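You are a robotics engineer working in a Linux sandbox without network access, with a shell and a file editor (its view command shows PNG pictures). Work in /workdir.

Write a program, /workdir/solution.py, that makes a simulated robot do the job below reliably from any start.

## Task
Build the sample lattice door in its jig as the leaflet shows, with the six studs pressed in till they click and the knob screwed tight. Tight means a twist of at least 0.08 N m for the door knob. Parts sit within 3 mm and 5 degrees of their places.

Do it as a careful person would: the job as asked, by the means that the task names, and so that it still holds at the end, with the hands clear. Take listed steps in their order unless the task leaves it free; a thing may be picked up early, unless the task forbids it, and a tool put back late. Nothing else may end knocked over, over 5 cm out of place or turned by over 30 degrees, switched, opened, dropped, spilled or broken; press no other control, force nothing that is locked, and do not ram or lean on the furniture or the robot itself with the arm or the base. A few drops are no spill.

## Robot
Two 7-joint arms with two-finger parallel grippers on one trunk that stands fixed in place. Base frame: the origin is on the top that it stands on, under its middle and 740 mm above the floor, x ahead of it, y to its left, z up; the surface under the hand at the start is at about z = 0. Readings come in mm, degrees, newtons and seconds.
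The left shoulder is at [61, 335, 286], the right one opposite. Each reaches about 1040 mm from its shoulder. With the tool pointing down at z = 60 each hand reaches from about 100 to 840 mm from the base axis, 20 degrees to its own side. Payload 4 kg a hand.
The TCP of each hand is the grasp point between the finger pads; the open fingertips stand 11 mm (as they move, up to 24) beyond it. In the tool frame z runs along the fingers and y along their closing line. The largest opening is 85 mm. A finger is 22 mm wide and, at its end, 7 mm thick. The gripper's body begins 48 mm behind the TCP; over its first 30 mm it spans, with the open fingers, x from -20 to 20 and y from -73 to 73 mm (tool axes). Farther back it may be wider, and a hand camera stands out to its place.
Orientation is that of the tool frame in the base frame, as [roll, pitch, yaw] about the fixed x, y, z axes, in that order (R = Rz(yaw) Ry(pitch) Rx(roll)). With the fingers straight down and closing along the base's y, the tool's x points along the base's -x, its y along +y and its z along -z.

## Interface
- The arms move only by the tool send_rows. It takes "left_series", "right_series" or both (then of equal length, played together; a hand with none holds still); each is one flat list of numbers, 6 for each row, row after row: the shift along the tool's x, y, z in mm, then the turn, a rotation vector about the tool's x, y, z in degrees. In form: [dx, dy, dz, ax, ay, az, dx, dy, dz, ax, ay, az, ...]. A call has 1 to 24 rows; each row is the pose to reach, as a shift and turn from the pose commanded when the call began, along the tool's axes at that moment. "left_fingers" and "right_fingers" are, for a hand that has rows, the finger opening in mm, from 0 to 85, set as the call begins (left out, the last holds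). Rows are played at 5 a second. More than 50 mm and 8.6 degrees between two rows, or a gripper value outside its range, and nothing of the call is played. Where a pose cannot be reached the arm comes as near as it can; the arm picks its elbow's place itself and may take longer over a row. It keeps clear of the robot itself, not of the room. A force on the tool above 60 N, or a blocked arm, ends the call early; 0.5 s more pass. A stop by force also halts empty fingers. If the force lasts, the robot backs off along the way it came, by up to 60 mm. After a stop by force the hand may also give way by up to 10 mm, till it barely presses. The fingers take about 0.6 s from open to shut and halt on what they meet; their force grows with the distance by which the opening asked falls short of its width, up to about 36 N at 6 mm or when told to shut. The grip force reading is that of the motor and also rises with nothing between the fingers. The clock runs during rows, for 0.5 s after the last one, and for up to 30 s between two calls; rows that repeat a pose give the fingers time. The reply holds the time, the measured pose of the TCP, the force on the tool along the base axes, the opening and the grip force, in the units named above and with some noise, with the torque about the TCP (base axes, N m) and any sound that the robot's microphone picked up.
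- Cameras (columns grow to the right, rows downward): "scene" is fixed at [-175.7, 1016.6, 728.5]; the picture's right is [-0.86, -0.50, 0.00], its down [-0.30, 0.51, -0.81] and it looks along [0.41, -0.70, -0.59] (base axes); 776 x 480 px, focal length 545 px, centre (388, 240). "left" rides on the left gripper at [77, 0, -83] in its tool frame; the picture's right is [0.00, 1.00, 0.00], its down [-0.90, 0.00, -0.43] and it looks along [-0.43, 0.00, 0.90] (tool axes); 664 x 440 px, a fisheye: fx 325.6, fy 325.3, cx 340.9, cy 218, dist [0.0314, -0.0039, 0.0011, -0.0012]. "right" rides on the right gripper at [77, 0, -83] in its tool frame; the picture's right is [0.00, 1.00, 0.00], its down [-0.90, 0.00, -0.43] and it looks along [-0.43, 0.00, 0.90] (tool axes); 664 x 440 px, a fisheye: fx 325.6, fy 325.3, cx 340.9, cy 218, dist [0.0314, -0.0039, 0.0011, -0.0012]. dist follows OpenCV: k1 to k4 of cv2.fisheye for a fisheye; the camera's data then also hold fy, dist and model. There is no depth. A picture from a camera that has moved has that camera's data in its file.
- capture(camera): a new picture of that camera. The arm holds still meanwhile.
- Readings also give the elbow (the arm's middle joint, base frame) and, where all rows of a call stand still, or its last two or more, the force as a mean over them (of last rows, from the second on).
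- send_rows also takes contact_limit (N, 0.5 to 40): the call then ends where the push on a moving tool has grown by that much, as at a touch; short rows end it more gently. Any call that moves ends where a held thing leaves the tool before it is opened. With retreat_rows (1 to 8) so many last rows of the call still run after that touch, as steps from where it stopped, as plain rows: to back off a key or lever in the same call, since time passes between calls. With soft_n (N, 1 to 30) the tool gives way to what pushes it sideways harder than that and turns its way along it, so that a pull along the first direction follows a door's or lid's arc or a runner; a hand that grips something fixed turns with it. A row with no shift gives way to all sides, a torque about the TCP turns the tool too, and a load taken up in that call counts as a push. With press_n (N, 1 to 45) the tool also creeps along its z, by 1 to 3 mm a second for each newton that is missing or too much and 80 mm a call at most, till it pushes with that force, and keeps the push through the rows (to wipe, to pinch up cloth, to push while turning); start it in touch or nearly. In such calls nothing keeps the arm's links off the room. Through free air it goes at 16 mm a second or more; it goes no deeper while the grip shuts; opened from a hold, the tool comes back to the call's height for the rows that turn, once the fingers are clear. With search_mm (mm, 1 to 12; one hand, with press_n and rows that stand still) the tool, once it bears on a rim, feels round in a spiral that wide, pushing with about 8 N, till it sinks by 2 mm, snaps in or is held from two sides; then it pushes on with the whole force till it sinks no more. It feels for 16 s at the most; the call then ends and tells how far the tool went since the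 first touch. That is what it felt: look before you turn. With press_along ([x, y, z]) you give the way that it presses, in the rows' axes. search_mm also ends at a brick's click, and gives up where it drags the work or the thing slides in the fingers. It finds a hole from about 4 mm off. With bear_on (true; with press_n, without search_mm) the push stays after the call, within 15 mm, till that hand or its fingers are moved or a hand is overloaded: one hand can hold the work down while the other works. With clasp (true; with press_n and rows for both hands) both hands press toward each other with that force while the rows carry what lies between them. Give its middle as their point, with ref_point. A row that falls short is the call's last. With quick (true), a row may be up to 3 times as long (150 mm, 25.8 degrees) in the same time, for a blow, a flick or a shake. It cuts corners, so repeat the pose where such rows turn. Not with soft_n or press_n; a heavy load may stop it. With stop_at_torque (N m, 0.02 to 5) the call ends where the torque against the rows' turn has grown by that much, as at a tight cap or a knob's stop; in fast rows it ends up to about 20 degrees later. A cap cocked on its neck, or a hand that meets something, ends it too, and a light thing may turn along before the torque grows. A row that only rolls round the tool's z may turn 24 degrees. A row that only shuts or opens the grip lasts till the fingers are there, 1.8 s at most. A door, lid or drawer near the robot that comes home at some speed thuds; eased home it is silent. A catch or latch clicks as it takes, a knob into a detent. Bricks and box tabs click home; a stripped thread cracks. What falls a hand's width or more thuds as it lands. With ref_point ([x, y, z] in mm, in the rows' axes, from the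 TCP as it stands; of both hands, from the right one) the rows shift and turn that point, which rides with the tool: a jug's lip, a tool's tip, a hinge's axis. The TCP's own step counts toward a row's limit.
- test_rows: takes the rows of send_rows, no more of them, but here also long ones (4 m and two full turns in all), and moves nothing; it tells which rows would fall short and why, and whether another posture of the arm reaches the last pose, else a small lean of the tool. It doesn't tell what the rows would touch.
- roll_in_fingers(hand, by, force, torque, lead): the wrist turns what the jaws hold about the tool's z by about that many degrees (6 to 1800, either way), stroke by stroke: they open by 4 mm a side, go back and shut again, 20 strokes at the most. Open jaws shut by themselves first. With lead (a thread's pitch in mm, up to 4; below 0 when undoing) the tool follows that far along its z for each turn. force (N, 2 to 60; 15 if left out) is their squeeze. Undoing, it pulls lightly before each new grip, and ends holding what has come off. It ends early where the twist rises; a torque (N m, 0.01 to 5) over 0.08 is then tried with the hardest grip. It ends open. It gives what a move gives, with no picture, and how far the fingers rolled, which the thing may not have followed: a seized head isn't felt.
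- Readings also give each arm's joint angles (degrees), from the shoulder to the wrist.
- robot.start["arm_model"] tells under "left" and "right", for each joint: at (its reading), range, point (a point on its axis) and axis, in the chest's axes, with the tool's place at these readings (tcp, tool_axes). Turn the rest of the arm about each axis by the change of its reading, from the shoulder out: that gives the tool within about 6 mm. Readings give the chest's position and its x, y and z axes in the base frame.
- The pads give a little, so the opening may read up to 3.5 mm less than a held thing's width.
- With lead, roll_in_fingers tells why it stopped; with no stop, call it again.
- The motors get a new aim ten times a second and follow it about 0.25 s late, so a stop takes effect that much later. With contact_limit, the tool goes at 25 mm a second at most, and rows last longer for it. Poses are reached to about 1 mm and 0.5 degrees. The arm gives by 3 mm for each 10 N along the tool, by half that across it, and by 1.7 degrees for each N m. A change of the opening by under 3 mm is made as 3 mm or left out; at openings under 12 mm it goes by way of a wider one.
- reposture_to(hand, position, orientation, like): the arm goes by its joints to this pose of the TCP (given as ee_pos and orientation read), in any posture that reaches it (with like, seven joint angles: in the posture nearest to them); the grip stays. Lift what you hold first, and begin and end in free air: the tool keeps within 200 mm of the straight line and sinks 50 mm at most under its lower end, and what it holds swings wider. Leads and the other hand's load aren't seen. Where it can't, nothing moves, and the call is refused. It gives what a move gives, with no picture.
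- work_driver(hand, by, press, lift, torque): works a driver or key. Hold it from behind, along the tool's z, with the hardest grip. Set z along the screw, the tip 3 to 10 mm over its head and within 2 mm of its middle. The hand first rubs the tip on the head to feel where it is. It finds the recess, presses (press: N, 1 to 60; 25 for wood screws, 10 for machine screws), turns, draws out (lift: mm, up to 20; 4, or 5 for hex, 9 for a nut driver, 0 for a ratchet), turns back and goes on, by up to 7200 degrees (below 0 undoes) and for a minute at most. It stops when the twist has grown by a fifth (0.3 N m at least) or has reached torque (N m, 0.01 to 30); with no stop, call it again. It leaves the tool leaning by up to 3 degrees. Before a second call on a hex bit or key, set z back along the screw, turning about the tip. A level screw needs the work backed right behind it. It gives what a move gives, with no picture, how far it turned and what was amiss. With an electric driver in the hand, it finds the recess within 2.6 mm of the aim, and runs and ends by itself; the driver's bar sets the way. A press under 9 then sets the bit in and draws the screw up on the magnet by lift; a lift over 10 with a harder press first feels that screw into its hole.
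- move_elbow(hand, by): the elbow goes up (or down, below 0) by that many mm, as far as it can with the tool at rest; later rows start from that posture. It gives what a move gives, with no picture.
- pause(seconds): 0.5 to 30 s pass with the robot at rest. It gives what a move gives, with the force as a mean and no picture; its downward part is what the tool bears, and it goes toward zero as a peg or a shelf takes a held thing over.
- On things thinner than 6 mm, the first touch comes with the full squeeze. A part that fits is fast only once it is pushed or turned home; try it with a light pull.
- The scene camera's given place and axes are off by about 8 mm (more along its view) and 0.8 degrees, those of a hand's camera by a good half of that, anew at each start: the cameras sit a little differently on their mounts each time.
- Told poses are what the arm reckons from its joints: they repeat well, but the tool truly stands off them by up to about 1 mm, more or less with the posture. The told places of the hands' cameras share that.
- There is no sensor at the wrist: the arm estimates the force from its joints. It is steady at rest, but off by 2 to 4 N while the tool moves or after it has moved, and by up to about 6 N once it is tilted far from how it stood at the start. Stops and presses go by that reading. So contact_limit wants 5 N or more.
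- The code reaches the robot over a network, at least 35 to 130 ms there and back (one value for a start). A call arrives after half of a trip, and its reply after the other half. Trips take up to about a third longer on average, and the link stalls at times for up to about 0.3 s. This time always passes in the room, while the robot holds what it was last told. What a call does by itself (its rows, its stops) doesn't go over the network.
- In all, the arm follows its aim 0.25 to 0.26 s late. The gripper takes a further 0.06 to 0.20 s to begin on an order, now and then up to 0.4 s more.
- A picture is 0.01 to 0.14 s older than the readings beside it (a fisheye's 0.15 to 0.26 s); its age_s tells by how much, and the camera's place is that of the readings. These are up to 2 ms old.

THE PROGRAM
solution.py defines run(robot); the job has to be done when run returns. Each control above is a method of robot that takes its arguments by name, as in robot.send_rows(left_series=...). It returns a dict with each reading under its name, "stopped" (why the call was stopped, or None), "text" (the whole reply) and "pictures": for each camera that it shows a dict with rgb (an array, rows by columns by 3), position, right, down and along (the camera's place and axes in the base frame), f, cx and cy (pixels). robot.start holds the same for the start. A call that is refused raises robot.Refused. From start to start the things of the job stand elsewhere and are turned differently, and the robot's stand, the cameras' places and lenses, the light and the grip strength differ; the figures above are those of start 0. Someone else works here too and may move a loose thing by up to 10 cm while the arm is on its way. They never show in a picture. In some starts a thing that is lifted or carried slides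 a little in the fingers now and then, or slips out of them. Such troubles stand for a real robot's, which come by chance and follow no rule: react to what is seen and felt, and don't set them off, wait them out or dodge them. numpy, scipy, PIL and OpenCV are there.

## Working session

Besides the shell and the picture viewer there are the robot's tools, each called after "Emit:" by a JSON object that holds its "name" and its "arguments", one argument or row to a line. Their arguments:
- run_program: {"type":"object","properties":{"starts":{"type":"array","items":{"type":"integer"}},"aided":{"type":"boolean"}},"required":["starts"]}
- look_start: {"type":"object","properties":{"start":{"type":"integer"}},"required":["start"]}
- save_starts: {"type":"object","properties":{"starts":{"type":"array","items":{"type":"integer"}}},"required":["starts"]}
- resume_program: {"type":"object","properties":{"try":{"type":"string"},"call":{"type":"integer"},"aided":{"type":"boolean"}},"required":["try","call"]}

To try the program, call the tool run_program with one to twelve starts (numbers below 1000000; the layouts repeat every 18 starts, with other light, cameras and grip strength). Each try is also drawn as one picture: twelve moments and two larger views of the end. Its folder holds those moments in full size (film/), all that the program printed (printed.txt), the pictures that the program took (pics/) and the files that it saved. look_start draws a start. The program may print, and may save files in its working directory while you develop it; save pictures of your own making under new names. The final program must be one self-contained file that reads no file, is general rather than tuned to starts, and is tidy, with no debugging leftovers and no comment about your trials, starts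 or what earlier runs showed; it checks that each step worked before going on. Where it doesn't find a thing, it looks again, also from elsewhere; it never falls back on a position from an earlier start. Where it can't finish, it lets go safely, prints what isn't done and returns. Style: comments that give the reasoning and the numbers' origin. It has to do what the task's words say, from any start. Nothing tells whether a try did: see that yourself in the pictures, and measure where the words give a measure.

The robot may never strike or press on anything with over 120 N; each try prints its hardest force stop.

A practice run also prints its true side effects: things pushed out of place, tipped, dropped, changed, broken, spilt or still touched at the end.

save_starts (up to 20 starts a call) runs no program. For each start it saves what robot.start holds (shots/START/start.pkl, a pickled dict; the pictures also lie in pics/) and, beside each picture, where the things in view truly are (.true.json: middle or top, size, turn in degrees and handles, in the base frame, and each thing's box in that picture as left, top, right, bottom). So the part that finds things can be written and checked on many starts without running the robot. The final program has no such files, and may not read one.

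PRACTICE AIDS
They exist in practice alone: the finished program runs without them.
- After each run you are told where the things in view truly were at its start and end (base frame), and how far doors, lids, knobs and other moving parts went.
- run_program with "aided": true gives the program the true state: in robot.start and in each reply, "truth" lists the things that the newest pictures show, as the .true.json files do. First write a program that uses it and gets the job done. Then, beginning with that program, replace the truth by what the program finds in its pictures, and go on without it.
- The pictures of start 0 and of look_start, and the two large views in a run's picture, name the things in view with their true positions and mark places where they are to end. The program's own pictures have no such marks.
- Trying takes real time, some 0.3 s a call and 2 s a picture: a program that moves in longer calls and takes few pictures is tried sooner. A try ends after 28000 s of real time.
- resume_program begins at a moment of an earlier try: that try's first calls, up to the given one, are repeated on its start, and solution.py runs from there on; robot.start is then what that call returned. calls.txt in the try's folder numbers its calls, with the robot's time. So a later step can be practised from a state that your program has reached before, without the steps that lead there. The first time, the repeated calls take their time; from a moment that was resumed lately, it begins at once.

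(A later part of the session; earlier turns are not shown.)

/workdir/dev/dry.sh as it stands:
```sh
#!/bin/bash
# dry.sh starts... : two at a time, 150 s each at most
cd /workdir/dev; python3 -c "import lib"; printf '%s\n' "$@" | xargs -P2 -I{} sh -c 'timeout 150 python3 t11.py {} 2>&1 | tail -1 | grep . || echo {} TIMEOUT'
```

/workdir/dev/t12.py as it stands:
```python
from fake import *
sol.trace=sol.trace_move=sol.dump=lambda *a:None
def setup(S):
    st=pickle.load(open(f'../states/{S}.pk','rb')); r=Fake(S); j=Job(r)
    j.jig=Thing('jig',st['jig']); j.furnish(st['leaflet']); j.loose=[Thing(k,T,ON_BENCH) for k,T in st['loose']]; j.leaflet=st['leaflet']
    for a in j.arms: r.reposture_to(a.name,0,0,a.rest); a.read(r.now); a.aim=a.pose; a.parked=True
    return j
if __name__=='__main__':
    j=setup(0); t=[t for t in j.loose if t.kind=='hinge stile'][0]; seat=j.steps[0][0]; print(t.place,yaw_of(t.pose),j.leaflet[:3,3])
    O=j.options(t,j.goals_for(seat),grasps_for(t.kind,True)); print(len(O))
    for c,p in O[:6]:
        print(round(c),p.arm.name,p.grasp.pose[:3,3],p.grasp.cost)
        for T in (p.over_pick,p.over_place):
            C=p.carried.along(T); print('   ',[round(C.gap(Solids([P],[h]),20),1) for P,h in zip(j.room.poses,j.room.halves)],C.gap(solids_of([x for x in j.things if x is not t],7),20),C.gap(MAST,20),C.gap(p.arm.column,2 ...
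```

```bash
cd /workdir && cat src/i_job.py src/j_job.py
```

```text
# ---------------------------------------------------------------------------
# Handling the parts
# ---------------------------------------------------------------------------

class Seat:
    """A part's place in the door's frame.  depth: how far it sinks between other things on its way there."""

    def __init__(self, kind, pose, depth, turns=(0,)):
        self.kind, self.pose, self.depth, self.turns = kind, pose, depth, turns
        self.thing, self.fast = None, kind not in ("stud", "knob")


def leaflet_steps():
    """The seats, step by step as the leaflet numbers them (its step 1 is the jig itself)."""
    either, any_way = (0, 180), range(0, 360, 15)
    return [
        [Seat("hinge stile", at(y=STILE_Y), 4), Seat("lock stile", at(y=-STILE_Y), 4)],
        [Seat(kind, flat(x, 0, 90), 10) for kind, x in zip(("kick rail", "lock rail", "head rail"), RAIL_X)],
        [Seat("stud", at(x, y, FRAME_TOP), STUD_SHANK, any_way) for y in (STILE_Y, -STILE_Y) for x in RAIL_X],
        [Seat("muntin", at(PANEL_X, 0, LAP_FLOOR), 10, either)],
        [Seat("panel", at(PANEL_X, y, LAP_FLOOR), 12, either) for y in (32.5, -32.5)],
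        [Seat("long bar", at(LATTICE_X, y, LAP_FLOOR), 10, either) for y in BAR_Y],
        [Seat("short bar", flat(x, 0, 90, LAP_FLOOR), 12, either) for x in BAR_X],
        [Seat("knob", at(PIN_X, PIN_Y - STILE_Y, FRAME_TOP), PIN_TOP - FRAME_TOP, range(0, 360, 30))],
    ]


STUD_HANGS = 9.5  # a stud is let go that far over its seat, with the pads' lowest corner 2 mm over the rail
THREAD = 5.5  # the knob's thread meets the pin's that far over the stile; its pitch is 1 mm
TWIST = 0.2  # N m: the task asks for 0.08, and the arm reads a twist only to about 0.1


class Handler(Planner):
    def __init__(self, robot):
        super().__init__(robot)
        self.held = None  # the plan whose thing is in the fingers

    # --- Looking closely

    def inspect(self, thing, picture, kinds):
        """Measure a loose thing and its neighbours anew, for someone may have moved them."""
        self.take_stock([picture])
        if thing not in self.loose:
            raise Mishap(f"the {thing.kind} is not where it was")
        for other in self.loose:
            if other is not thing and solids_of([other]).gap(solids_of([thing]), 40) < 40:
                seen, quality, _ = self.refit(other, [picture], [other.kind])
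                if quality > SURE and seen.pose[:3, 0] @ other.pose[:3, 0] > 0:
                    other.expect(seen.pose, seen.spread)
        # Rails and stiles differ by a few pockets, each worth about 4 in evidence.  In doubt, look from more sides.
        pictures = [picture]
        for twists in ((45, 90, 0), (-90, -135, 180), (135, -45), None):
            seen, quality, lead = self.refit(thing, pictures, kinds)
            trace("inspected", seen.kind, step_between(thing.pose, seen.pose), quality, lead)  # DBG
            if not twists or (quality > SURE and (lead > 6 or len(FAMILY_OF[thing.kind].kinds) == 1)):
                break
            pictures += filter(None, [self.look(thing.place, 190, twists=twists)])
        if quality <= SURE:
            self.loose.remove(thing)
            self.lost = thing
            raise Mishap(f"the {thing.kind} does not lie as it did")
        thing.kind = seen.kind
        thing.expect(seen.pose, seen.spread)

    def refit(self, thing, pictures, kinds):
        rest = [other for other in self.things if other is not thing]
        return identify(pictures, FAMILY_OF[thing.kind], thing.pose, rest, kinds, [thing.roll])

    def measure_held(self, plan):
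        """The held thing's pose against the door, from one picture that shows them both, and its agreement."""
        arm, thing = plan.arm, plan.thing
        picture = arm.picture()
        thing.pose = arm.pose @ plan.in_hand
        self.align(picture, thing)
        tool = picture.told @ picture.slack.pose @ inverse(arm.camera)
        # The pads fix the thing across them; along them it may have slid and tipped.
        across, fits = np.abs(plan.in_hand[1, :3]) > 0.9, []
        for leeway in (7, 20):
            seen = thing.moved(tool @ plan.in_hand)
            search([picture], seen, (), np.r_[leeway * ~across, 0.85 * leeway * across])
            seen.expect(seen.pose, np.r_[np.where(across, 0.5, 3), np.where(across, 3, 0.6)])
            refine([picture], [seen], [seen], (), (3, 2, 2))
            fits.append((agreement([picture], seen, ())[0] - leeway / 200, seen.pose))
            if fits[-1][0] > SURE:
                break
        quality, thing.pose = max(fits + [(0.25, tool @ plan.in_hand)], key=lambda fit: fit[0])
        trace("in hand", step_between(inverse(plan.grasp.pose), inverse(tool) @ thing.pose).round(2).tolist(), quality)  # DBG
        plan.in_hand = inverse(tool) @ thing.pose
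        return thing.pose

    def misfit(self, thing, pictures):
        """How far the worst corner of a thing lies from where it belongs; infinite if it isn't seen near there."""
        others = [other for other in self.things if other is not thing]
        seen = Thing(thing.kind, thing.pose, (1.5, 1.5, 3, 1, 2, 1) if isinstance(thing.shape, Blocks) else (2,) * 6)
        search(pictures, seen, others, (2, 2, 4, 0, 3, 0))
        refine(pictures, [seen], [seen], others, (3, 2, 2))
        quality, error = agreement(pictures, seen, others)[0], length(seen.corners - thing.corners).max()
        trace("misfit", thing.kind, step_between(thing.pose, seen.pose).round(2).tolist(), error, quality)  # DBG
        return error if quality > SURE else math.inf

    # --- Taking and carrying

    def pick(self, plan):
        arm, thing = plan.arm, plan.thing
        arm.arrive(raised(plan.pick, 22), 20, opening=plan.opening)
        arm.move(plan.pick, 5, contact_limit=7)
        if arm.pose[2, 3] > plan.pick[2, 3] + 2:
            raise Mishap(f"the fingers met something on their way down to the {thing.kind}")
        arm.set_fingers(0)
        gripped = abs(arm.width - plan.grasp.width) < 3.5
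        # A long part that someone has pushed along its length feels the same, so it takes a look to tell.
        if gripped and isinstance(thing.shape, Blocks) and self.setbacks[arm, plan.grasp] < 2:
            picture, seen = arm.picture(), Thing(thing.kind, arm.pose @ plan.in_hand, (3, 1, 1, 1, 2, 1), thing.roll)
            search([picture], seen, (), (6, 1, 2, 0, 0, 0))
            refine([picture], [seen], [seen], (), (3, 2))
            gripped = agreement([picture], seen, ())[0] > 0.36
            trace("gripped", agreement([picture], seen, ())[0])  # DBG
        if not gripped:
            arm.set_fingers(max(plan.opening, arm.width + 4))
            raise Mishap(f"the fingers did not close on the {thing.kind} as they should")
        self.loose.remove(thing)
        self.held = plan
        self.carry(rows_between(arm.aim, plan.over_pick, 15))

    def holding(self):
        arm = self.held.arm
        return abs(arm.width - self.held.grasp.width) < 4.5 and "left the tool" not in arm.text

    def carry(self, rows):
        self.held.arm.glide(rows)
        self.check_hold()

    def check_hold(self):
        if not self.holding():
            raise Mishap(f"the {self.held.thing.kind} is no longer held")

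    def carry_over(self, plan):
        arm = plan.arm
        # Gently, so that a part that slips out of the fingers does not tumble far.
        route = arm.route(arm.joints, arm.aim, plan.over_place, plan.carried, self.obstacles(arm), 28)
        if not route:
            raise Mishap(f"there is no way for the {plan.thing.kind}")
        maybe_drop(self, plan, route[0])  # DBG
        self.carry(route[0])

    def let_go(self, plan, spare):
        """Open by no more than the neighbours allow, and back away upward."""
        arm = plan.arm
        plan.thing.pose = arm.pose @ plan.in_hand
        arm.set_fingers(plan.grasp.width + spare)
        self.held, self.lost = None, plan.thing
        arm.lift(16, 6)
        arm.lift(max(5, plan.over_place[2, 3] - arm.aim[2, 3]), 25, opening=plan.wide)

    def lay_down(self, plan):
        arm = plan.arm
        if plan.goal[2, 2] < 0.9:
            arm.move(raised(plan.place, 4), 6, contact_limit=7)
            self.let_go(plan, 8)
            return self.find_lost()
        arm.move(raised(plan.place, 16), 20)
        self.check_hold()
        arm.move(raised(plan.place, -2), 3, contact_limit=5)
        self.check_hold()
        self.let_go(plan, 8)
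        plan.thing.expect(plan.goal, ON_BENCH)
        self.loose.append(plan.thing)
        self.lost = None

    # --- Fitting

    def line_up(self, plan, clear):
        """Bring the held thing that far over its goal, by sight.  Gives the aim, and the TCP's height, at the goal."""
        arm = plan.arm
        for _ in range(3):
            seen = self.measure_held(plan)
            change = step_between(seen, raised(plan.goal, clear))
            aim, level = (plan.goal @ inverse(seen) @ pose for pose in (arm.aim, arm.pose))
            self.carry(rows_between(arm.aim, raised(aim, clear), 12))
            if length(change[:3]) < 1.2 and length(change[3:]) < 1:
                break
        return aim, level[2, 3]

    def lower(self, plan, aim, level):
        """Go down till something is felt.  Gives the height that is left."""
        plan.arm.move(aim, 2.5, contact_limit=5)
        self.check_hold()
        trace("lowered", plan.arm.pose[2, 3] - level)  # DBG
        return plan.arm.pose[2, 3] - level

    def insert(self, plan):
        """Lower a wooden part into its laps or pockets, which leave it about 0.4 mm all round, or the knob on its pin."""
        arm, seat = plan.arm, plan.seat
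        rests = THREAD + 1 if seat.kind == "knob" else 0
        for attempt in range(4):
            aim, level = self.line_up(plan, seat.depth + 5)
            if self.lower(plan, raised(aim, -2), level) > rests + 1:
                arm.rub(6, plan.goal[:3, 3], 1.5 + attempt / 2)
                self.check_hold()
                trace("rubbed", arm.pose[2, 3] - level)  # DBG
            if arm.pose[2, 3] < level + rests + 1.5:
                return self.let_go(plan, 10 if rests else 4.5)
            self.carry(rows_between(arm.aim, raised(arm.aim, seat.depth + 6), 6))
        raise Mishap(f"the {seat.kind} does not go into its place")

    def insert_stud(self, plan):
        """The stud's point leads it in from 1.5 mm off; failing that, try round about."""
        arm = plan.arm
        for shift in ((0, 0), (0, 0), (1.5, 0), (-1.5, 0), (0, 1.5), (0, -1.5)):
            aim, level = self.line_up(plan, 14)
            if self.lower(plan, at(*shift) @ aim, level) < 2.5:
                return self.let_go(plan, 10)
            self.carry(rows_between(arm.aim, raised(arm.aim, 9), 5))
        raise Mishap("the stud does not find its hole")

    # --- Work with the shut fingertips

    def touch(self, point, over=14):
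        """Bring the shut fingertips of some hand down on this point.  Gives the arm, and its pose if they were on it."""
        options, things = [], solids_of(self.things)
        for arm, tilt, turn in itertools.product(self.arms, (0, 6, -6, 12, -12, 20, -20), range(0, 360, 30)):
            pose = at(*point) @ Grasp(0, 0, turn=turn, pitch=tilt).pose
            strain = self.strain(arm, raised(pose, 4), 0, arm.fixtures + arm.column + things, 1)
            if strain is not None:
                way = step_between(arm.pose, pose)
                options.append((strain + 1.5 * abs(tilt) + length(way[3:]) / 20 + 12 * (not self.other(arm).parked), arm, pose))
        for _, arm, pose in sorted(options, key=lambda option: option[0])[:20]:
            if self.travel(arm, raised(pose, over + 16), 0):
                arm.arrive(raised(pose, over), 20, 1.2)
                arm.move(raised(pose, -7), 3, contact_limit=5)
                trace("touched", arm.pose[2, 3] - pose[2, 3], round(math.degrees(math.acos(min(1, -pose[2, 2])))))  # DBG
                return arm, pose
        raise Mishap("no arm gets over the spot")

    def top_of(self, thing, x):
        point = apply(thing.pose, (x, 0, 0))
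        return np.r_[point[:2], solids_of([thing]).tops(point[None])]

    def press_home(self, thing):
        """Feel toward both ends whether a wooden part lies as low as it should, and rub it in where it doesn't."""
        reach, sound = 0.6 * bounds(thing.shape)[1][0], 0
        for x in (reach, -reach) * 2:
            arm, pose = self.touch(self.top_of(thing, x), 20)
            height = arm.pose[2, 3] - pose[2, 3]
            if 1.5 < height < 11:
                arm.rub(8, thing.place, 2)
                sound, height = 0, arm.pose[2, 3] - pose[2, 3]
                trace("rubbed", height)  # DBG
            arm.lift(30)
            sound = sound + 1 if abs(height) < 1.8 else 0
            if sound == 2 or not -4 < height < 11:
                break
        return sound == 2

    def drag(self, thing, shift):
        """The fingertips grip wood better than the bench does."""
        arm, _ = self.touch(self.top_of(thing, 25 * ("stile" in thing.kind)))
        arm.press(7, [arm.aim] * 3)
        arm.press(7, rows_between(arm.aim, shift @ arm.aim, 4))
        arm.lift(40, 8)
        thing.expect(shift @ thing.pose, ON_BENCH)

    def press_stud(self, seat):
        """Push the head down till it clicks; push fits take 5 to 45 N."""
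        clicks = sum(arm.clicks for arm in self.arms)
        arm, _ = self.touch(apply(self.door @ seat.pose, (0, 0, STUD_HEAD)))
        for force in (20, 32, 45, 45):
            arm.press(force, [arm.aim] * 7)
            seat.fast = sum(arm.clicks for arm in self.arms) > clicks
            if seat.fast:
                break
        trace("stud pressed", force, seat.fast)  # DBG
        arm.lift(35)
        if not seat.fast:
            raise Mishap("a stud does not click")

    # --- The knob

    def reach_round(self, head):
        """Bring an open hand down round the knob's head, as nearly along the pin as an arm can be there."""
        options = []
        for arm, lean, side in itertools.product(self.arms, range(8), range(0, 360, 30)):
            # The pads bear on the head 4.5 mm from their tips.
            poses = [at(*head) @ rz(side) @ ry(lean) @ rz(turn) @ DOWN @ at(z=4.5 - fingertip(24)) for turn in range(0, 360, 30)]
            ease = min(arm.ease(poses[0]), arm.ease(raised(poses[0], -THREAD)), arm.ease(raised(poses[0], 35)))
            if ease > 1.8 and (lean or not side) and hand_solids(38).along(poses).gap(arm.fixtures + arm.column) > 0:
                options += [(10 * lean + max(0, 20 - ease) + length(step_between(arm.pose, pose)[3:]) / 60, arm, pose)
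                            for pose in poses]
        for _, arm, pose in sorted(options, key=lambda option: option[0])[:40]:
            for approach in self.approaches(arm, raised(pose, 35), 36):
                if abs(approach[2][6]) < 120:
                    self.go(arm, approach, 36)
                    arm.arrive(raised(pose, 20), 20)
                    arm.move(pose, 5, contact_limit=7)
                    if arm.pose[2, 3] > pose[2, 3] + 2:
                        raise Mishap("the fingers met something on their way down to the knob")
                    return arm, pose
        raise Mishap("no arm gets round the knob")

    def tighten(self, seat):
        """Roll the knob in the fingers till the twist rises, then feel that it has come down on the stile."""
        arm, pose = self.reach_round(apply(self.door @ seat.pose, (0, 0, 19.5 + 4)))
        # A leaning hand creeps off the knob, so it is set back after every few strokes.
        angle = 720.0 if pose[2, 2] < -0.9999 else 240.0
        for call in range(round(10 * 360 / angle)):
            arm.read(self.robot.roll_in_fingers(hand=arm.name, by=angle, force=15.0, torque=TWIST, lead=1.0))
            arm.aim, arm.opening, reason = arm.pose, arm.width, arm.text.partition("stopped:")[2]
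            trace_move(arm, pose, {})  # DBG
            if reason:
                break
            twist = step_between(pose, arm.pose)[5]
            arm.move(raised(pose @ rz(twist), -min(4, (call + 1) * angle / 360)), 3, contact_limit=7)
        arm.set_fingers(36)
        arm.lift(35, 8)
        if "rose to the torque" not in reason:
            raise Mishap("the knob does not get tight")
        arm, pose = self.touch(apply(self.door @ seat.pose, (0, 0, bounds(SHAPES["knob"])[1][2])))
        # The flat of leaning fingertips meets the dome after their corner has passed it.
        seat.fast = arm.pose[2, 3] < pose[2, 3] + 1.5 - 9 * length(pose[:2, 2])
        arm.lift(30)
        if not seat.fast:
            raise Mishap("the knob is not yet down on the stile")


# ---------------------------------------------------------------------------
# The job
# ---------------------------------------------------------------------------

class Job(Handler):
    def __init__(self, robot):
        super().__init__(robot)
        self.steps = leaflet_steps()
        self.plan = None  # the plan under way

    def goals_for(self, seat, thing):
        """The poses in which the fingers may let go of the thing."""
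        hanging = at(z=STUD_HANGS) @ inverse(STUD_AXIS) if seat.kind == "stud" else inverse(KNOB_AXIS) if thing.roll else at()
        return [self.door @ seat.pose @ rz(turn) @ hanging for turn in seat.turns]

    def choose(self, seats, things):
        """The easiest plan that brings one of the things to one of the seats, or else nearer to that; or None."""
        options, rolled = [], []
        for thing in things:
            # The seat of its own kind, or else of a kind that it may turn out to be on a closer look.
            for seat in sorted(seats, key=lambda seat: seat.kind != thing.kind)[:1]:
                thing.kind = seat.kind
                if thing.roll and isinstance(thing.shape, Blocks):
                    rolled.append(thing)
                else:
                    plans = self.options(thing, self.goals_for(seat, thing), grasps_for(thing.kind, thing.roll, True))
                    options.append((plans, thing, seat))
        # A thing that lies on top of others goes first, for it may be in the way.
        options.sort(key=lambda entry: (entry[1].place[2] < 3, entry[0][0][0] if entry[0] else math.inf))
        for thing in rolled:
            plan = self.plan_to_roll_over(thing)
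            if plan:
                return plan
        for plans, thing, seat in options:
            plan = self.first_passable(plans)
            if plan:
                plan.seat = seat
                return plan
            plan = thing.place[2] >= 3 and self.plan_by_way_of_bench(thing, self.goals_for(seat, thing))
            if plan:
                return plan
        return next(filter(None, (self.plan_by_way_of_bench(thing, self.goals_for(seat, thing))
                                  for _, thing, seat in options)), None)

    def make_room(self, things):
        """No arm can take any of these: make sure that this is so by a fresh look, and drag one out."""
        thing = things[0]
        self.loose.remove(thing)
        self.loose.append(thing)
        picture = self.look(thing.place, 190)
        if picture:
            self.inspect(thing, picture, [thing.kind])
        shift = isinstance(thing.shape, Blocks) and not self.takers(thing) and self.way_out(thing)
        if shift is None or shift is False:
            raise Mishap(f"no arm can take a {thing.kind} to its place")
        self.drag(thing, shift)

    def fit_next(self, seats):
        """Take one more part to one of these seats, or to a spot on the bench from which that can be done."""
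        family = FAMILY_OF[seats[0].kind]
        if not any(thing.kind in family.kinds for thing in self.loose):
            self.find_lost() if self.lost else self.seek([family], self.plan.pick[:3, 3] if self.plan else self.jig.place)
        things = [thing for thing in self.loose if thing.kind in family.kinds]
        if not things:
            raise Mishap(f"no {seats[0].kind} is to be seen")
        plan = self.choose(seats, things)
        if plan:
            self.plan, things = plan, [plan.thing]
            trace("PLAN", plan.thing.kind, plan.arm.name, "seat" if plan.seat else "detour", plan.thing.place, plan.grasp.pose[:3, 3], plan.grasp.cost)  # DBG
            self.go(plan.arm, plan.approach, plan.wide)
            self.inspect(plan.thing, plan.arm.picture(), sorted({seat.kind for seat in seats}))
            plan = self.choose(seats, things)
        if not plan:
            return self.make_room(things)
        self.plan = plan
        self.go(plan.arm, plan.approach, plan.wide)
        self.pick(plan)
        self.carry_over(plan)
        if not plan.seat:
            return self.lay_down(plan)
        self.insert_stud(plan) if plan.seat.kind == "stud" else self.insert(plan)
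        if not self.confirm(plan, plan.arm.picture()):
            self.find_lost()
            raise Mishap(f"the {plan.seat.kind} does not sit in its place")

    def confirm(self, plan, picture):
        """Enter the plan's thing as fitted if it is seen in its seat; where the look leaves doubt, feel."""
        seat = plan.seat
        pose = {"stud": raised(plan.goal, -STUD_HANGS), "knob": raised(self.door @ seat.pose, THREAD)}.get(seat.kind, plan.goal)
        thing = Thing(seat.kind, pose)
        self.align(picture, thing)
        error = self.misfit(thing, [picture])
        # One picture tells heights to about 2 mm.  A stud or knob that stands there at all is in its hole or on its pin.
        if not (error < 2.2 or self.press_home(thing) if isinstance(thing.shape, Blocks) else error < 6):
            return False
        seat.thing, self.lost = thing, None
        self.fitted.append(thing)
        return True

    def recover(self):
        """After a mishap: raise the hands clear, find what has fallen, and lay down what is still held."""
        plan, fallen = self.held, self.held and not self.holding()
        if fallen:
            plan.thing.pose = plan.arm.pose @ plan.in_hand
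            self.held, self.lost = None, plan.thing
            trace("DROPPED", plan.thing.kind, plan.thing.place)  # DBG
            plan.arm.set_fingers(plan.opening)
        for arm in self.arms:
            lowest = hand_solids(arm.opening).along(arm.pose)
            lowest = (lowest.poses[:, 2, 3] - lowest.extents[:, 2]).min()
            if lowest < CARRY + 20:
                arm.move(raised(arm.aim, CARRY + 22 - lowest), 10)
        if fallen:
            over_seat = plan.seat and length(plan.thing.place[:2] - plan.goal[:2, 3]) < 8
            picture = over_seat and self.look(plan.goal[:3, 3], 170)
            if not (picture and self.confirm(plan, picture)):
                self.find_lost()
        elif plan:
            self.put_aside(plan)

    def put_aside(self, plan):
        arm = plan.arm
        for spot in itertools.islice(self.free_spots(plan.thing, arm.pose[:3, 3]), 200):
            aside = Plan(arm, plan.thing, plan.grasp, plan.opening, spot)
            fixed = arm.fixtures + arm.column + solids_of(self.things)
            if self.strain(arm, aside.place, plan.grasp.width + 8, fixed, 1) is not None and arm.route(
                    arm.joints, arm.aim, aside.over_place, aside.carried, self.obstacles(arm)):
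                self.carry_over(aside)
                return self.lay_down(aside)
        # With no way to a free spot, it is set down on whatever is below.
        arm.move(raised(arm.aim, -120), 4, contact_limit=5)
        self.let_go(plan, 8)
        self.find_lost()

    def persist(self, done, action, tries):
        """Go on with the action till the step is done, and recover from whatever goes wrong on the way."""
        mishap = None
        for _ in range(tries):
            try:
                if mishap:
                    self.recover()
                mishap = None
                if not done():
                    action()
                if done():
                    return
            except Exception as error:  # a refused call or a failed fit is no more a reason to give up than a slip
                print("Trying again:", error)
                trace("MISHAP", error if isinstance(error, Mishap) else traceback.format_exc())  # DBG
                mishap = error
                if self.plan and "left the tool" not in str(error):
                    self.setbacks[self.plan.arm, self.plan.grasp] += 1
        raise Mishap(mishap or "no headway is made")

    def fasten(self, seat):
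        """Press a stud in or screw the knob on.  If that fails, see whether it is still there."""
        try:
            self.press_stud(seat) if seat.kind == "stud" else self.tighten(seat)
        except Mishap:
            self.recover()
            pictures = self.two_looks(seat.thing.place, 190)
            if pictures and self.misfit(seat.thing, pictures) > 9:
                self.fitted.remove(seat.thing)
                self.lost, seat.thing = seat.thing, None
            raise

    def advance(self, seats):
        empty = [seat for seat in seats if not seat.thing]
        self.fit_next(empty) if empty else self.fasten(next(seat for seat in seats if not seat.fast))

    def check_door(self):
        """A last look at all the parts, from two sides."""
        pictures = self.two_looks(self.door[:3, 3], 260)
        for picture in pictures:
            self.align(picture)
        for seat in itertools.chain(*self.steps):
            if seat.kind == "knob":
                seat.thing.pose = self.door @ seat.pose
            error = self.misfit(seat.thing, pictures)
            if not (error < 3 or self.press_home(seat.thing) if isinstance(seat.thing.shape, Blocks) else error < 6):
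                print(f"In doubt: a {seat.kind} does not seem to sit in its place")

    def build(self):
        self.persist(lambda: self.surveyed, self.first_survey, 3)
        dump(self)  # DBG
        for seats in self.steps:
            # Each part may need a detour and fastening, with as many tries again for mishaps and some to spare.
            self.persist(lambda: all(seat.thing and seat.fast for seat in seats), lambda: self.advance(seats), 5 * len(seats) + 8)
        self.check_door()

    def stand_down(self):
        """Leave nothing in the fingers, and the hands clear of the bench."""
        def park():
            for arm in self.arms * bool(self.jig):
                self.park(arm)

        self.recover()
        self.persist(lambda: not self.jig or all(arm.parked for arm in self.arms), park, 3)


def run(robot):
    job = Job(robot)
    for part in (job.build, job.stand_down):
        try:
            part()
        except (Mishap, robot.Refused) as mishap:
            print("Stopped:", mishap)
    undone = [seat.kind + (" (not fast)" if seat.thing else "")
              for seat in itertools.chain(*job.steps) if not (seat.thing and seat.fast)]
    print("Not done: " + ", ".join(undone) if undone else "The door is built.")
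```

```bash
cd /workdir && cat dev/dbg.py dev/t11.py dev/fake.py dev/lib.py dev/ed.py dev/t14.py dev/t21.py dev/plot.py dev/lg.sh dev/mv.sh
```

```text
# ---- development only ----
import pickle, time, traceback
np.set_printoptions(precision=1, suppress=True, linewidth=220)
_LOG = []
_ST = {"clock": 0.0, "n": 0}
def trace(*a):
    if not _LOG: _LOG.append(open("log.txt", "w"))
    print("%6.1f" % _ST["clock"], *[round(float(x), 2) if isinstance(x, (float, np.floating)) else x for x in a], file=_LOG[0], flush=True)
def _extra(text):
    return [l[:300] for l in text.split("\n") if l.strip() and not l.startswith(("clock", "left_", "right_", "chest", "left joints", "right joints", "stops so far"))]
def trace_move(arm, aim, options):
    r = arm.reply; _ST["clock"] = r["clock"]; d = arm.pose[:3, 3] - aim[:3, 3]
    o = {k[:7]: v for k, v in options.items() if k not in ("press_along", "ref_point")}
    trace("  .", arm.name[0], arm.pose[:3, 3], "d", d, round(length(step_between(aim, arm.pose)[3:]), 1), "F", np.array(r[arm.name + "_force"]), "w", arm.width, *(["M", str(r[arm.name + "_moment"]), "g", r[arm.name + "_grasp_force"]] if _ST.get("M") else []), o or "", np.round(arm.joints).astype(int), _extra(arm.text) or "")
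_PICS = []
def trace_picture(arm, picture):
    _ST["n"] += 1; picture.number = _ST["n"]; _PICS.append((arm.name, arm.width, arm.pose, arm.mount.pose)); trace("  picture", _ST["n"], arm.name)
    pickle.dump(_PICS, open("pics.pk", "wb"))
def dump(bench, name="state.pk"):
    pickle.dump({"jig": bench.jig.pose, "leaflet": bench.leaflet, "loose": [(t.kind, t.pose) for t in bench.loose], "fitted": [(t.kind, t.pose) for t in bench.fitted], "mounts": [a.mount.pose for a in bench.arms]}, open(name, "wb"))
def maybe_drop(job, plan, rows): pass
# dry run of the planner on surveyed layouts
from fake import *
L=[]
sol.trace=lambda *a:L.append(' '.join(str(x) for x in a)); sol.trace_move=sol.dump=lambda *a:None
def go(S):
    st=pickle.load(open(f'../states/{S}.pk','rb')); r=Fake(S); j=Job(r); t=time.time(); out=[]
    j.jig=Thing('jig',st['jig']); j.furnish(st['leaflet']); j.loose=[Thing(k,T,ON_BENCH) for k,T in st['loose']]
    for a in j.arms: r.reposture_to(a.name,0,0,a.rest); a.read(r.now); a.aim=a.pose; a.parked=True
    Arm.picture=lambda s:None; j.surveyed=True; j.inspect=lambda *a:True; j.misfit=lambda *a:0; j.seek=j.align=j.check_door=lambda *a:None
    j.measure_held=lambda p:p.arm.pose@p.in_hand; j.lower=lambda p,aim,l:(p.arm.move(aim),0)[1]; sol.agreement=lambda *a:(1,1); sol.search=sol.refine=lambda *a:None
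    sf=Arm.set_fingers
    def pick(p,old=j.pick):
        v=p.grasp.pose; out.append('%s%s:%s%d/%d'%(p.thing.kind[:2],'*' if p.goal[2,3]<5 else '',p.arm.name[0],v[0,3]+v[0,2]*24,round(math.degrees(math.acos(-v[2,2])))))
        r.next=p.grasp.width; old(p)
    def send(old=r.send_rows,**k):
        for h in HANDS:
            if k.get(h+'_fingers')==0: k[h+'_fingers']=getattr(r,'next',0)
        o=old(**k); o['text']='heard: snap'; return o
    r.send_rows=send; j.pick=pick
    def up(*a,old=j.touch):
        arm,T=old(*a); out.append('P%s%d'%(arm.name[0],round(math.degrees(math.acos(min(1,-T[2,2])))))); return arm,T
    def rr(*a,old=j.reach_round):
        arm,T=old(*a); out.append('K%s%d'%(arm.name[0],round(math.degrees(math.acos(min(1,-T[2,2])))))); return arm,T
    j.touch=up; j.reach_round=rr; r.roll_in_fingers=lambda **k:dict(r.now,text='stopped: rose to the torque')
    def persist(done,action,n):
        for i in range(n):
            if done(): return
            action()
    j.persist=persist
    def rec():
        raise Mishap(L[-1])
    j.recover=rec
    try: j.build()
    except Mishap as e:
        out.append('FAIL '+str(e)); pickle.dump({'loose':[(t.kind,t.pose) for t in j.loose],'fitted':[(t.kind,t.pose) for t in j.fitted],'now':r.now,'open':[[x.thing is None for x in st_] for st_ in j.steps],'parked':[a.parked for a in j.arms]},open(f'/tmp/fail{S}.pk','wb'))
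    print(S,round(r.now['clock']),'s',round(time.time()-t),'cpu',getattr(r,'reps',0),'rep',' '.join(out),flush=True)
for S in map(int,sys.argv[1:]): go(S)
# kinematic stand-in for the robot (no pictures, no contacts)
from lib import *
class Fake:
    def __init__(s,start):
        s.start=pickle.load(open(f'/workdir/shots/{start}/start.pkl','rb')); s.now=dict(s.start); s.arms={h:Arm(s,h) for h in HANDS}; s.rows=0; s.calls=0; s.worst=99
    def put(s,h,T,q):
        s.now[h+'_ee_pos']=list(T[:3,3]); s.now[h+'_orientation']=list(Rotation.from_matrix(T[:3,:3]).as_euler('xyz',degrees=True)); s.now[h+'_joint angles']=list(q); s.arms[h].read(s.now)
    def send_rows(s,**k):
        h='left' if 'left_series' in k else 'right'; a=s.arms[h]; V=np.reshape(k[h+'_series'],(-1,6)); P=[stepped(a.pose,v) for v in V]
        for x,y in zip([a.pose]+P,P):
            d=step_between(x,y); assert length(d[:3])<50 and (length(d[3:])<8.6 or length(d[3:5])<.1),d
        lim=a.limits; a.limits=lim*0+(-999,999); Q=a.follow(a.joints,P); a.limits=lim; assert Q,'lost'
        s.worst=min(s.worst,min(np.minimum(q-lim[:,0],lim[:,1]-q).min() for q in Q))
        if h+'_fingers' in k: s.now[h+'_grip_width']=k[h+'_fingers']
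        s.put(h,P[-1],Q[-1]); s.rows+=len(P); s.calls+=1; s.now['clock']+=len(P)*.2+.6; return dict(s.now)
    def reposture_to(s,hand,position,orientation,like):
        s.put(hand,s.arms[hand].chain(np.array(like))[0],np.array(like,float)); s.now['clock']+=3; s.calls+=1; s.reps=getattr(s,'reps',0)+1; return dict(s.now)
import sys,glob,json,pickle,time
import numpy as np, cv2
np.set_printoptions(precision=2,suppress=True,linewidth=190)
_src=''.join(open(f).read() for f in sorted(glob.glob('/workdir/src/[a-z]_*.py')))
_src+=open('/workdir/dev/dbg.py').read()
if open('/tmp/sol.py').read()!=_src: open('/tmp/sol.py','w').write(_src)
sys.path.insert(0,'/tmp')
from sol import *
import sol
def data(f):
    c=json.load(open(f.replace('.png','.json'))); c['rgb']=cv2.imread(f)[:,:,::-1].copy(); return c
def save(n,im): cv2.imwrite('/workdir/pics/'+n,np.clip(im,0,255).astype(np.uint8)[:,:,::-1])
def draw(p,things,sc=2,others=None,mask=True):
    im=cv2.resize(p.rgb,None,fx=sc,fy=sc,interpolation=cv2.INTER_CUBIC)
    if mask:
        cs,_=cv2.findContours(cv2.resize(p.usable,None,fx=sc,fy=sc,interpolation=cv2.INTER_NEAREST),cv2.RETR_LIST,cv2.CHAIN_APPROX_SIMPLE); cv2.drawContours(im,cs,-1,(255,0,255),1)
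    for t in things:
        e=Edges(p,t,things if others is None else others)
        for u in e.pixels: cv2.circle(im,(int(((u[0]+.5)*sc-.5)*4),int(((u[1]+.5)*sc-.5)*4)),3,(0,0,255),-1,cv2.LINE_AA,2)
    return im
def crop(p,t,half=45,sc=3,others=()):
    u=p.project(t.pose[:3,3]); im=cv2.copyMakeBorder(draw(p,[t],sc,others),*[half*sc]*4,cv2.BORDER_CONSTANT)
    x,y=np.clip(u,0,np.array(p.rgb.shape[1::-1])-1).astype(int)*sc; return im[y:y+2*half*sc,x:x+2*half*sc]
def tile(ims,n):
    ims=list(ims); ims+=[np.zeros_like(ims[0])]*(-len(ims)%n); return np.vstack([np.hstack(ims[i:i+n]) for i in range(0,len(ims),n)])
def run_pictures(run,final=True):
    """all hand pictures of a run, with the survey's last mounts"""
    d=f'/workdir/runs/{run}'; P=pickle.load(open(d+'/pics.pk','rb'))
    fs=[f for f in sorted(glob.glob(d+'/pics/*.png')) if 'scene' not in f and not f.split('/')[-1].startswith('000')]
    try: M=dict(zip(HANDS,pickle.load(open(d+'/state.pk','rb'))['mounts']))
    except Exception: M={p[0]:p[3] for p in P}
    M={h:Frame(m) for h,m in M.items()}
    return [lambda f=f,p=p:Picture(data(f),M[p[0]],p[1]) for f,p in zip(fs,P)]
def edit(p,*pairs):
    p='/workdir/'+p; s=open(p).read()
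    for a,b in pairs:
        if isinstance(a,tuple):
            i=s.index(a[0]); j=s.index(a[1],i) if a[1] else len(s); s=s[:i]+b+s[j:]
        else:
            assert s.count(a)==1,(p,a,s.count(a)); s=s.replace(a,b)
    open(p,'w').write(s)
from t12 import *
def load(S):
    j=setup(S); f=pickle.load(open(f'/tmp/fail{S}.pk','rb')); j.loose=[Thing(k,T,ON_BENCH) for k,T in f['loose']]; j.fitted=[Thing(k,T) for k,T in f['fitted']]
    j.robot.now=f['now']
    for a,p in zip(j.arms,f['parked']): a.read(f['now']); a.aim=a.pose; a.parked=p; j.robot.arms[a.name].read(f['now'])
    seats=next([s for s,o in zip(st,op) if o] for st,op in zip(j.steps,f['open']) if any(op)); return j,seats
def stage(j,p):
    arm=p.arm
    there=next(j.approaches(arm,p.over_pick,50),None); there=there and there[1:]
    down = there and arm.follow(there[1], rows_between(p.over_pick, p.pick))
    over = down and arm.route(there[1], p.over_pick, p.over_place, p.carried, j.obstacles(arm, p.thing))
    down2 = over and arm.follow(over[1], rows_between(p.over_place, p.place))
    return bool(there)+bool(down)+bool(over)+bool(down2)
if __name__=='__main__':
  for S in map(int,sys.argv[1:]):
    j,seats=load(S); print('==',S,j.jig.place,[a.joints.round() for a in j.arms])
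    for t in j.loose:
        if t.kind==seats[0].kind:
            O=j.options(t,j.goals_for(seats[0]),grasps_for(t.kind,True)); T=j.options(t,[t.pose],grasps_for(t.kind,False))
            print(t.kind,t.place,round(yaw_of(t.pose)),'direct',len(O),['%d%s%d'%(c,p.arm.name[0],stage(j,p)) for c,p in O[:8]],'takers',len(T),['%d%s%d'%(c,p.arm.name[0],stage(j,p)) for c,p in T[:8]])
from t14 import *
import collections
for S,pl in ((5,(109,670)),(6,(156,410))):
    j,seats=load(S); t=min(j.loose,key=lambda t:length(t.place[:2]-pl)); things=solids_of(o for o in j.things if o is not t)
    for arm in j.arms:
        rows=[]
        for g in grasps_for('stud',False):
            T=t.pose@g.pose; h=hand_solids(g.width+6).along([T,raised(T,25),raised(T,55)])
            e=min(arm.ease(T),arm.ease(raised(T,50))); a=h.gap(things,9); b=h.gap(arm.fixtures+arm.column,30); c=h.gap(BENCH,9)
            rows.append((min(e-2.5,a-1.2,b-1.2,c+2),g.width,round(g.cost),round(e),round(a,1),round(b,1),round(c,1),T[:3,2].round(2),T[:2,0].round(1)))
        rows.sort(key=lambda r:-r[0]); print(S,arm.name)
        for r in rows[:4]: print('   ',*r[1:])
from t14 import *
def plot(j,c,half,sc,extra=()):
    im=np.full((int(2*half*sc),)*2+(3,),255,np.uint8)
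    def put(S,col,fill=False):
        for P,h in zip(S.poses,S.halves):
            q=apply(P,grid_of(*zip(-h,h))); u=np.c_[c[1]-q[:,1],c[0]-q[:,0]]*sc+half*sc
            cv2.polylines(im,[cv2.convexHull(np.clip(u,-1e4,1e4).astype(np.int32))],True,col,1)
    put(j.room,(255,150,150)); put(MAST+j.arms[0].column+j.arms[1].column,(150,150,150)); put(solids_of([j.jig]+j.fitted),(0,0,255)); put(solids_of(j.loose),(0,120,0))
    for S in extra: put(S,(255,0,255))
    return im
if __name__=='__main__':
    save('p.png',np.hstack([plot(load(S)[0],c,140,1.8) for S,c in ((0,(164,120)),(1,(489,149)),(5,(193,819)))]))
#!/bin/bash
# lg.sh run_start [from to] : log without moves
grep -v "^ *[0-9.]*   \. \|proposal\|  fits\|picture\| found \|aligned\|calibration" /workdir/runs/$1/log.txt | awk -v a=${2:-0} -v b=${3:-99999} '$1>=a && $1<=b' | cut -c1-170
#!/bin/bash
awk -v a=$2 -v b=$3 '$1>=a && $1<=b' /workdir/runs/$1/log.txt | grep -v "proposal\|  fits" | sed 's/  */ /g; s/\[ /[/g' | cut -c1-${4:-230}
```

```bash
cd /workdir/dev && cat t12.py && time ./dry.sh 0 1 2 3 4 5 6 7 8 9 10 11 12 13 14 15 16 17 | cut -c1-420
```

```text
< truncated: earlier output is in /tmp/bash_jobs.1000/d58ba5ea5b85/stdout >
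l8/40 st:l5/18 st*:r-2/0 st:r5/18 FAIL no arm can take a stud to its place
1 651 s 67 cpu 7 rep hi:l0/0 lo:l65/32 ki:l0/0 he:l0/0 lo:l0/10 st:l5/18 st:l5/18 st*:l3/0 st:l5/18 st*:l-3/0 st:l5/18 st*:l3/0 st:l5/18 st*:l-2/0 st:l5/18 Pl0 Pl0 Pl0 Pl0 Pr6 Pr0 mu:l0/10 pa:l0/0 pa:l0/10 lo:l0/10 lo:l0/0 sh:l0/10 sh:l0/20 sh:r41/0 kn:r0/20 Kr0 FAIL PLAN knob right seat [122.8 -25.8   0. ] [-0.   8.4 41.9] 10.0
2 606 s 45 cpu 6 rep hi:l0/0 lo:l0/10 he:l0/10 lo:l0/10 ki:l0/10 st:l5/18 st:l5/18 st:l5/18 st:l2/30 st*:l-2/55 st:l5/18 st*:l3/0 st:l5/18 Pl0 Pl0 Pl0 Pr6 Pr0 Pr0 mu:l0/10 pa:l0/0 pa:l0/20 lo:l0/0 lo:l0/0 sh:l0/0 sh:l0/10 sh:l0/20 kn:l0/10 Kr0 FAIL PLAN knob left seat [ 342.4 -269.9    0.1] [ 0.   4.3 41.1] 5.0
3 616 s 79 cpu 8 rep lo:r0/0 hi:r0/0 lo:r0/0 ki:r0/0 he:r0/10 st:r2/30 st:r2/30 st:r5/18 st:l5/18 st*:l-2/2 st:l2/30 st*:r-2/18 st:r5/18 Pr0 Pr0 Pr0 Pr0 Pr0 Pl0 mu:l0/0 pa:r0/20 pa:r0/20 lo:r0/0 lo:r0/0 sh:r0/0 sh:r0/10 sh:r0/20 kn:r0/10 Kl0 FAIL PLAN knob right seat [ 293.6 -553.8    0.4] [ 3.7 -2.1 41.1] 5.0
4 621 s 45 cpu 8 rep lo:r0/0 hi:r0/0 he:r0/0 ki:r0/0 lo:l0/10 st:l5/18 st:l5/18 st:l5/18 st:l5/18 st:r5/18 st*:l2/20 st:l5/18 Pl0 Pl0 Pl0 Pl0 Pl0 Pl0 mu:l0/0 pa:r0/10 pa*:r0/32 pa:r0/0 lo:r0/0 lo:r0/10 sh:r0/0 sh:r0/10 sh:r0/20 kn:r0/10 Kr0 FAIL PLAN knob right seat [ 253.7 -505.5   -0.1] [ 3.7  2.1 41.1] 5.0
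6 332 s 51 cpu 3 rep lo:r0/0 hi:l0/10 he:l0/10 ki:l0/10 lo:l0/10 st:l5/18 st:l5/18 st:l0/45 st*:l-2/9 st:l5/18 st*:l-2/10 st:l5/18 FAIL no arm can take a stud to its place
5 599 s 94 cpu 4 rep hi:l0/0 lo:l0/0 ki:l0/0 lo:l0/0 he:l0/10 st*:l2/20 st:l5/18 st*:l2/20 st:l2/30 st*:l3/0 st:l5/18 st*:l2/20 st:l5/18 st*:l9/0 st:l5/18 st*:l-2/0 st:l5/18 Pl0 Pl0 Pl0 Pl0 Pl0 Pl20 mu:l0/10 pa:l0/10 pa:l0/32 lo:l0/20 lo:l0/45 sh:l0/20 sh:l-41/32 FAIL no arm can take a short bar to its place
7 597 s 46 cpu 10 rep lo:r0/0 hi:r0/20 he:r0/10 ki:l0/10 lo:l0/10 st:l5/18 st:l5/18 st:l5/18 st:l5/18 st:l2/30 st*:l11/11 st:l5/18 Pl0 Pl0 Pl0 Pr0 Pr0 Pr0 mu:l0/10 pa:l0/0 pa:r0/10 lo:r0/0 lo:r0/0 sh:r0/0 sh:l0/0 sh:l0/0 kn:l0/0 Kr0 FAIL PLAN knob left seat [421.9 -78.4   0.3] [-0.   0.  39.6] 0.0
8 602 s 40 cpu 7 rep hi:l-15/20 lo:l25/10 lo:l0/10 ki:l0/10 he:r20/0 st:r2/30 st:r2/30 st:r5/18 st:l5/18 st:l2/30 st*:l2/20 st:l5/18 Pl0 Pl0 Pl0 Pl0 Pl0 Pl0 mu:l0/45 pa:r0/10 pa:r0/20 lo:r0/20 lo:r-20/32 sh:r0/0 sh:r0/20 sh:r0/20 kn:r0/10 Kl0 FAIL PLAN knob right seat [ 345.7 -478.6    0.2] [ 2.1  3.7 41.1] 5.0
9 615 s 65 cpu 7 rep hi:l0/0 lo:l0/10 lo:l0/10 he:l0/20 ki:l0/20 st:l5/18 st:l5/18 st:l5/18 st*:l3/0 st:l5/18 st*:l3/0 st:l5/18 st*:l3/0 st:l5/18 Pl0 Pl0 Pl0 Pr0 Pr0 Pr0 mu:l0/20 pa:l0/10 pa:r18/20 lo:r0/10 lo:r0/10 sh:r0/0 sh:r0/20 sh:r0/20 kn:r0/0 Kr0 FAIL PLAN knob right seat [ 420.8 -344.3   -0.1] [-0.   0.  39.6] 0.0
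10 571 s 63 cpu 4 rep hi:l0/0 lo:l0/10 lo:l0/0 ki:l0/0 he:l0/10 st:l5/18 st:l2/30 st:l2/30 st*:l-2/8 st:l5/18 st*:l-7/0 st:l5/18 st*:l12/0 st:l5/18 Pl0 Pl0 Pl0 Pl0 Pl0 Pr6 mu:l0/0 pa:l0/10 pa:l0/20 lo:l0/10 lo:l0/0 sh:l0/10 sh:l0/10 sh:l41/32 kn:l0/0 Kl0 FAIL PLAN knob left seat [532.4  73.5   0.1] [ 0.  -0.  39.6] 0.0
12 621 s 36 cpu 11 rep hi:l0/0 lo:r0/0 ki:l0/10 he:l0/10 lo:l0/10 st:l5/18 st:l5/18 st:l5/18 st:l5/18 st:l5/18 st*:l2/20 st:l5/18 Pl0 Pl0 Pl0 Pr6 Pr0 Pr0 mu:l0/10 pa:l0/0 pa:l0/20 lo:l0/0 lo:l0/0 sh:l0/0 sh:l0/20 sh:r0/0 kn:r0/32 Kr0 FAIL PLAN knob right seat [ 87.2 -32.4   0.1] [  6.5 -11.3  41.7] 16.0
11 678 s 77 cpu 11 rep hi:l0/0 lo:l0/10 he:l0/10 ki:l0/10 lo:l0/20 st:l5/18 st:l5/18 st:l5/18 st:l5/18 st*:l8/40 st:l2/30 st*:r-2/15 st:r5/18 Pl0 Pl0 Pl0 Pr6 Pr0 Pr0 mu:l0/10 pa:l0/0 pa:l0/20 lo:l0/0 lo:l0/0 sh:l0/10 sh:l0/0 sh:l0/0 kn:l0/10 Kr0 FAIL PLAN knob left seat [533.7 -37.2   0. ] [ 4.3  0.  41.1] 5.0
13 255 s 35 cpu 3 rep lo:r0/0 hi:l0/0 he:l0/10 lo:l0/10 ki:l0/10 st:l5/18 st:l5/18 st:l5/18 st*:l3/0 st:l5/18 FAIL no arm can take a stud to its place
15 618 s 54 cpu 7 rep lo:l0/20 hi:l0/0 ki:l0/0 lo:l0/0 he:l0/10 st:l5/18 st:l2/30 st:l5/18 st:l5/18 st*:l2/20 st:l5/18 st*:l-2/0 st:l5/18 Pl0 Pl0 Pl0 P
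Still running in the background as job /tmp/bash_jobs.1000/d58ba5ea5b85 (pid 5950).
```

```bash
sleep 100; cat /tmp/bash_jobs.1000/d58ba5ea5b85/stdout | cut -c1-330 | (head -22; echo ...; tail -4)
```

```text
from fake import *
sol.trace=sol.trace_move=sol.dump=lambda *a:None
def setup(S):
    st=pickle.load(open(f'../states/{S}.pk','rb')); r=Fake(S); j=Job(r)
    j.jig=Thing('jig',st['jig']); j.furnish(st['leaflet']); j.loose=[Thing(k,T,ON_BENCH) for k,T in st['loose']]; j.leaflet=st['leaflet']
    for a in j.arms: r.reposture_to(a.name,0,0,a.rest); a.read(r.now); a.aim=a.pose; a.parked=True
    return j
if __name__=='__main__':
    j=setup(0); t=[t for t in j.loose if t.kind=='hinge stile'][0]; seat=j.steps[0][0]; print(t.place,yaw_of(t.pose),j.leaflet[:3,3])
    O=j.options(t,j.goals_for(seat),grasps_for(t.kind,True)); print(len(O))
    for c,p in O[:6]:
        print(round(c),p.arm.name,p.grasp.pose[:3,3],p.grasp.cost)
        for T in (p.over_pick,p.over_place):
            C=p.carried.along(T); print('   ',[round(C.gap(Solids([P],[h]),20),1) for P,h in zip(j.room.poses,j.room.halves)],C.gap(solids_of([x for x in j.things if x is not t],7),20),C.gap(MAST,20),C.gap(p.arm.column,20))
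0 331 s 57 cpu 6 rep lo:r0/0 hi:l0/0 he:l0/10 lo:l-20/0 ki:r38/0 st:l5/18 st:l5/18 st:l5/18 st*:l8/40 st:l5/18 st*:r-2/0 st:r5/18 FAIL no arm can take a stud to its place
1 651 s 67 cpu 7 rep hi:l0/0 lo:l65/32 ki:l0/0 he:l0/0 lo:l0/10 st:l5/18 st:l5/18 st*:l3/0 st:l5/18 st*:l-3/0 st:l5/18 st*:l3/0 st:l5/18 st*:l-2/0 st:l5/18 Pl0 Pl0 Pl0 Pl0 Pr6 Pr0 mu:l0/10 pa:l0/0 pa:l0/10 lo:l0/10 lo:l0/0 sh:l0/10 sh:l0/20 sh:r41/0 kn:r0/20 Kr0 FAIL PLAN knob right seat [122.8 -25.8   0. ] [-0.   8.4 41.9] 10.0
2 606 s 45 cpu 6 rep hi:l0/0 lo:l0/10 he:l0/10 lo:l0/10 ki:l0/10 st:l5/18 st:l5/18 st:l5/18 st:l2/30 st*:l-2/55 st:l5/18 st*:l3/0 st:l5/18 Pl0 Pl0 Pl0 Pr6 Pr0 Pr0 mu:l0/10 pa:l0/0 pa:l0/20 lo:l0/0 lo:l0/0 sh:l0/0 sh:l0/10 sh:l0/20 kn:l0/10 Kr0 FAIL PLAN knob left seat [ 342.4 -269.9    0.1] [ 0.   4.3 41.1] 5.0
3 616 s 79 cpu 8 rep lo:r0/0 hi:r0/0 lo:r0/0 ki:r0/0 he:r0/10 st:r2/30 st:r2/30 st:r5/18 st:l5/18 st*:l-2/2 st:l2/30 st*:r-2/18 st:r5/18 Pr0 Pr0 Pr0 Pr0 Pr0 Pl0 mu:l0/0 pa:r0/20 pa:r0/20 lo:r0/0 lo:r0/0 sh:r0/0 sh:r0/10 sh:r0/20 kn:r0/10 Kl0 FAIL PLAN knob right seat [ 293.6 -553.8    0.4] [ 3.7 -2.1 41.1] 5.0
4 621 s 45 cpu 8 rep lo:r0/0 hi:r0/0 he:r0/0 ki:r0/0 lo:l0/10 st:l5/18 st:l5/18 st:l5/18 st:l5/18 st:r5/18 st*:l2/20 st:l5/18 Pl0 Pl0 Pl0 Pl0 Pl0 Pl0 mu:l0/0 pa:r0/10 pa*:r0/32 pa:r0/0 lo:r0/0 lo:r0/10 sh:r0/0 sh:r0/10 sh:r0/20 kn:r0/10 Kr0 FAIL PLAN knob right seat [ 253.7 -505.5   -0.1] [ 3.7  2.1 41.1] 5.0
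6 332 s 51 cpu 3 rep lo:r0/0 hi:l0/10 he:l0/10 ki:l0/10 lo:l0/10 st:l5/18 st:l5/18 st:l0/45 st*:l-2/9 st:l5/18 st*:l-2/10 st:l5/18 FAIL no arm can take a stud to its place
5 599 s 94 cpu 4 rep hi:l0/0 lo:l0/0 ki:l0/0 lo:l0/0 he:l0/10 st*:l2/20 st:l5/18 st*:l2/20 st:l2/30 st*:l3/0 st:l5/18 st*:l2/20 st:l5/18 st*:l9/0 st:l5/18 st*:l-2/0 st:l5/18 Pl0 Pl0 Pl0 Pl0 Pl0 Pl20 mu:l0/10 pa:l0/10 pa:l0/32 lo:l0/20 lo:l0/45 sh:l0/20 sh:l-41/32 FAIL no arm can take a short bar to its place
7 597 s 46 cpu 10 rep lo:r0/0 hi:r0/20 he:r0/10 ki:l0/10 lo:l0/10 st:l5/18 st:l5/18 st:l5/18 st:l5/18 st:l2/30 st*:l11/11 st:l5/18 Pl0 Pl0 Pl0 Pr0 Pr0 Pr0 mu:l0/10 pa:l0/0 pa:r0/10 lo:r0/0 lo:r0/0 sh:r0/0 sh:l0/0 sh:l0/0 kn:l0/0 Kr0 FAIL PLAN knob left seat [421.9 -78.4   0.3] [-0.   0.  39.6] 0.0
...
```

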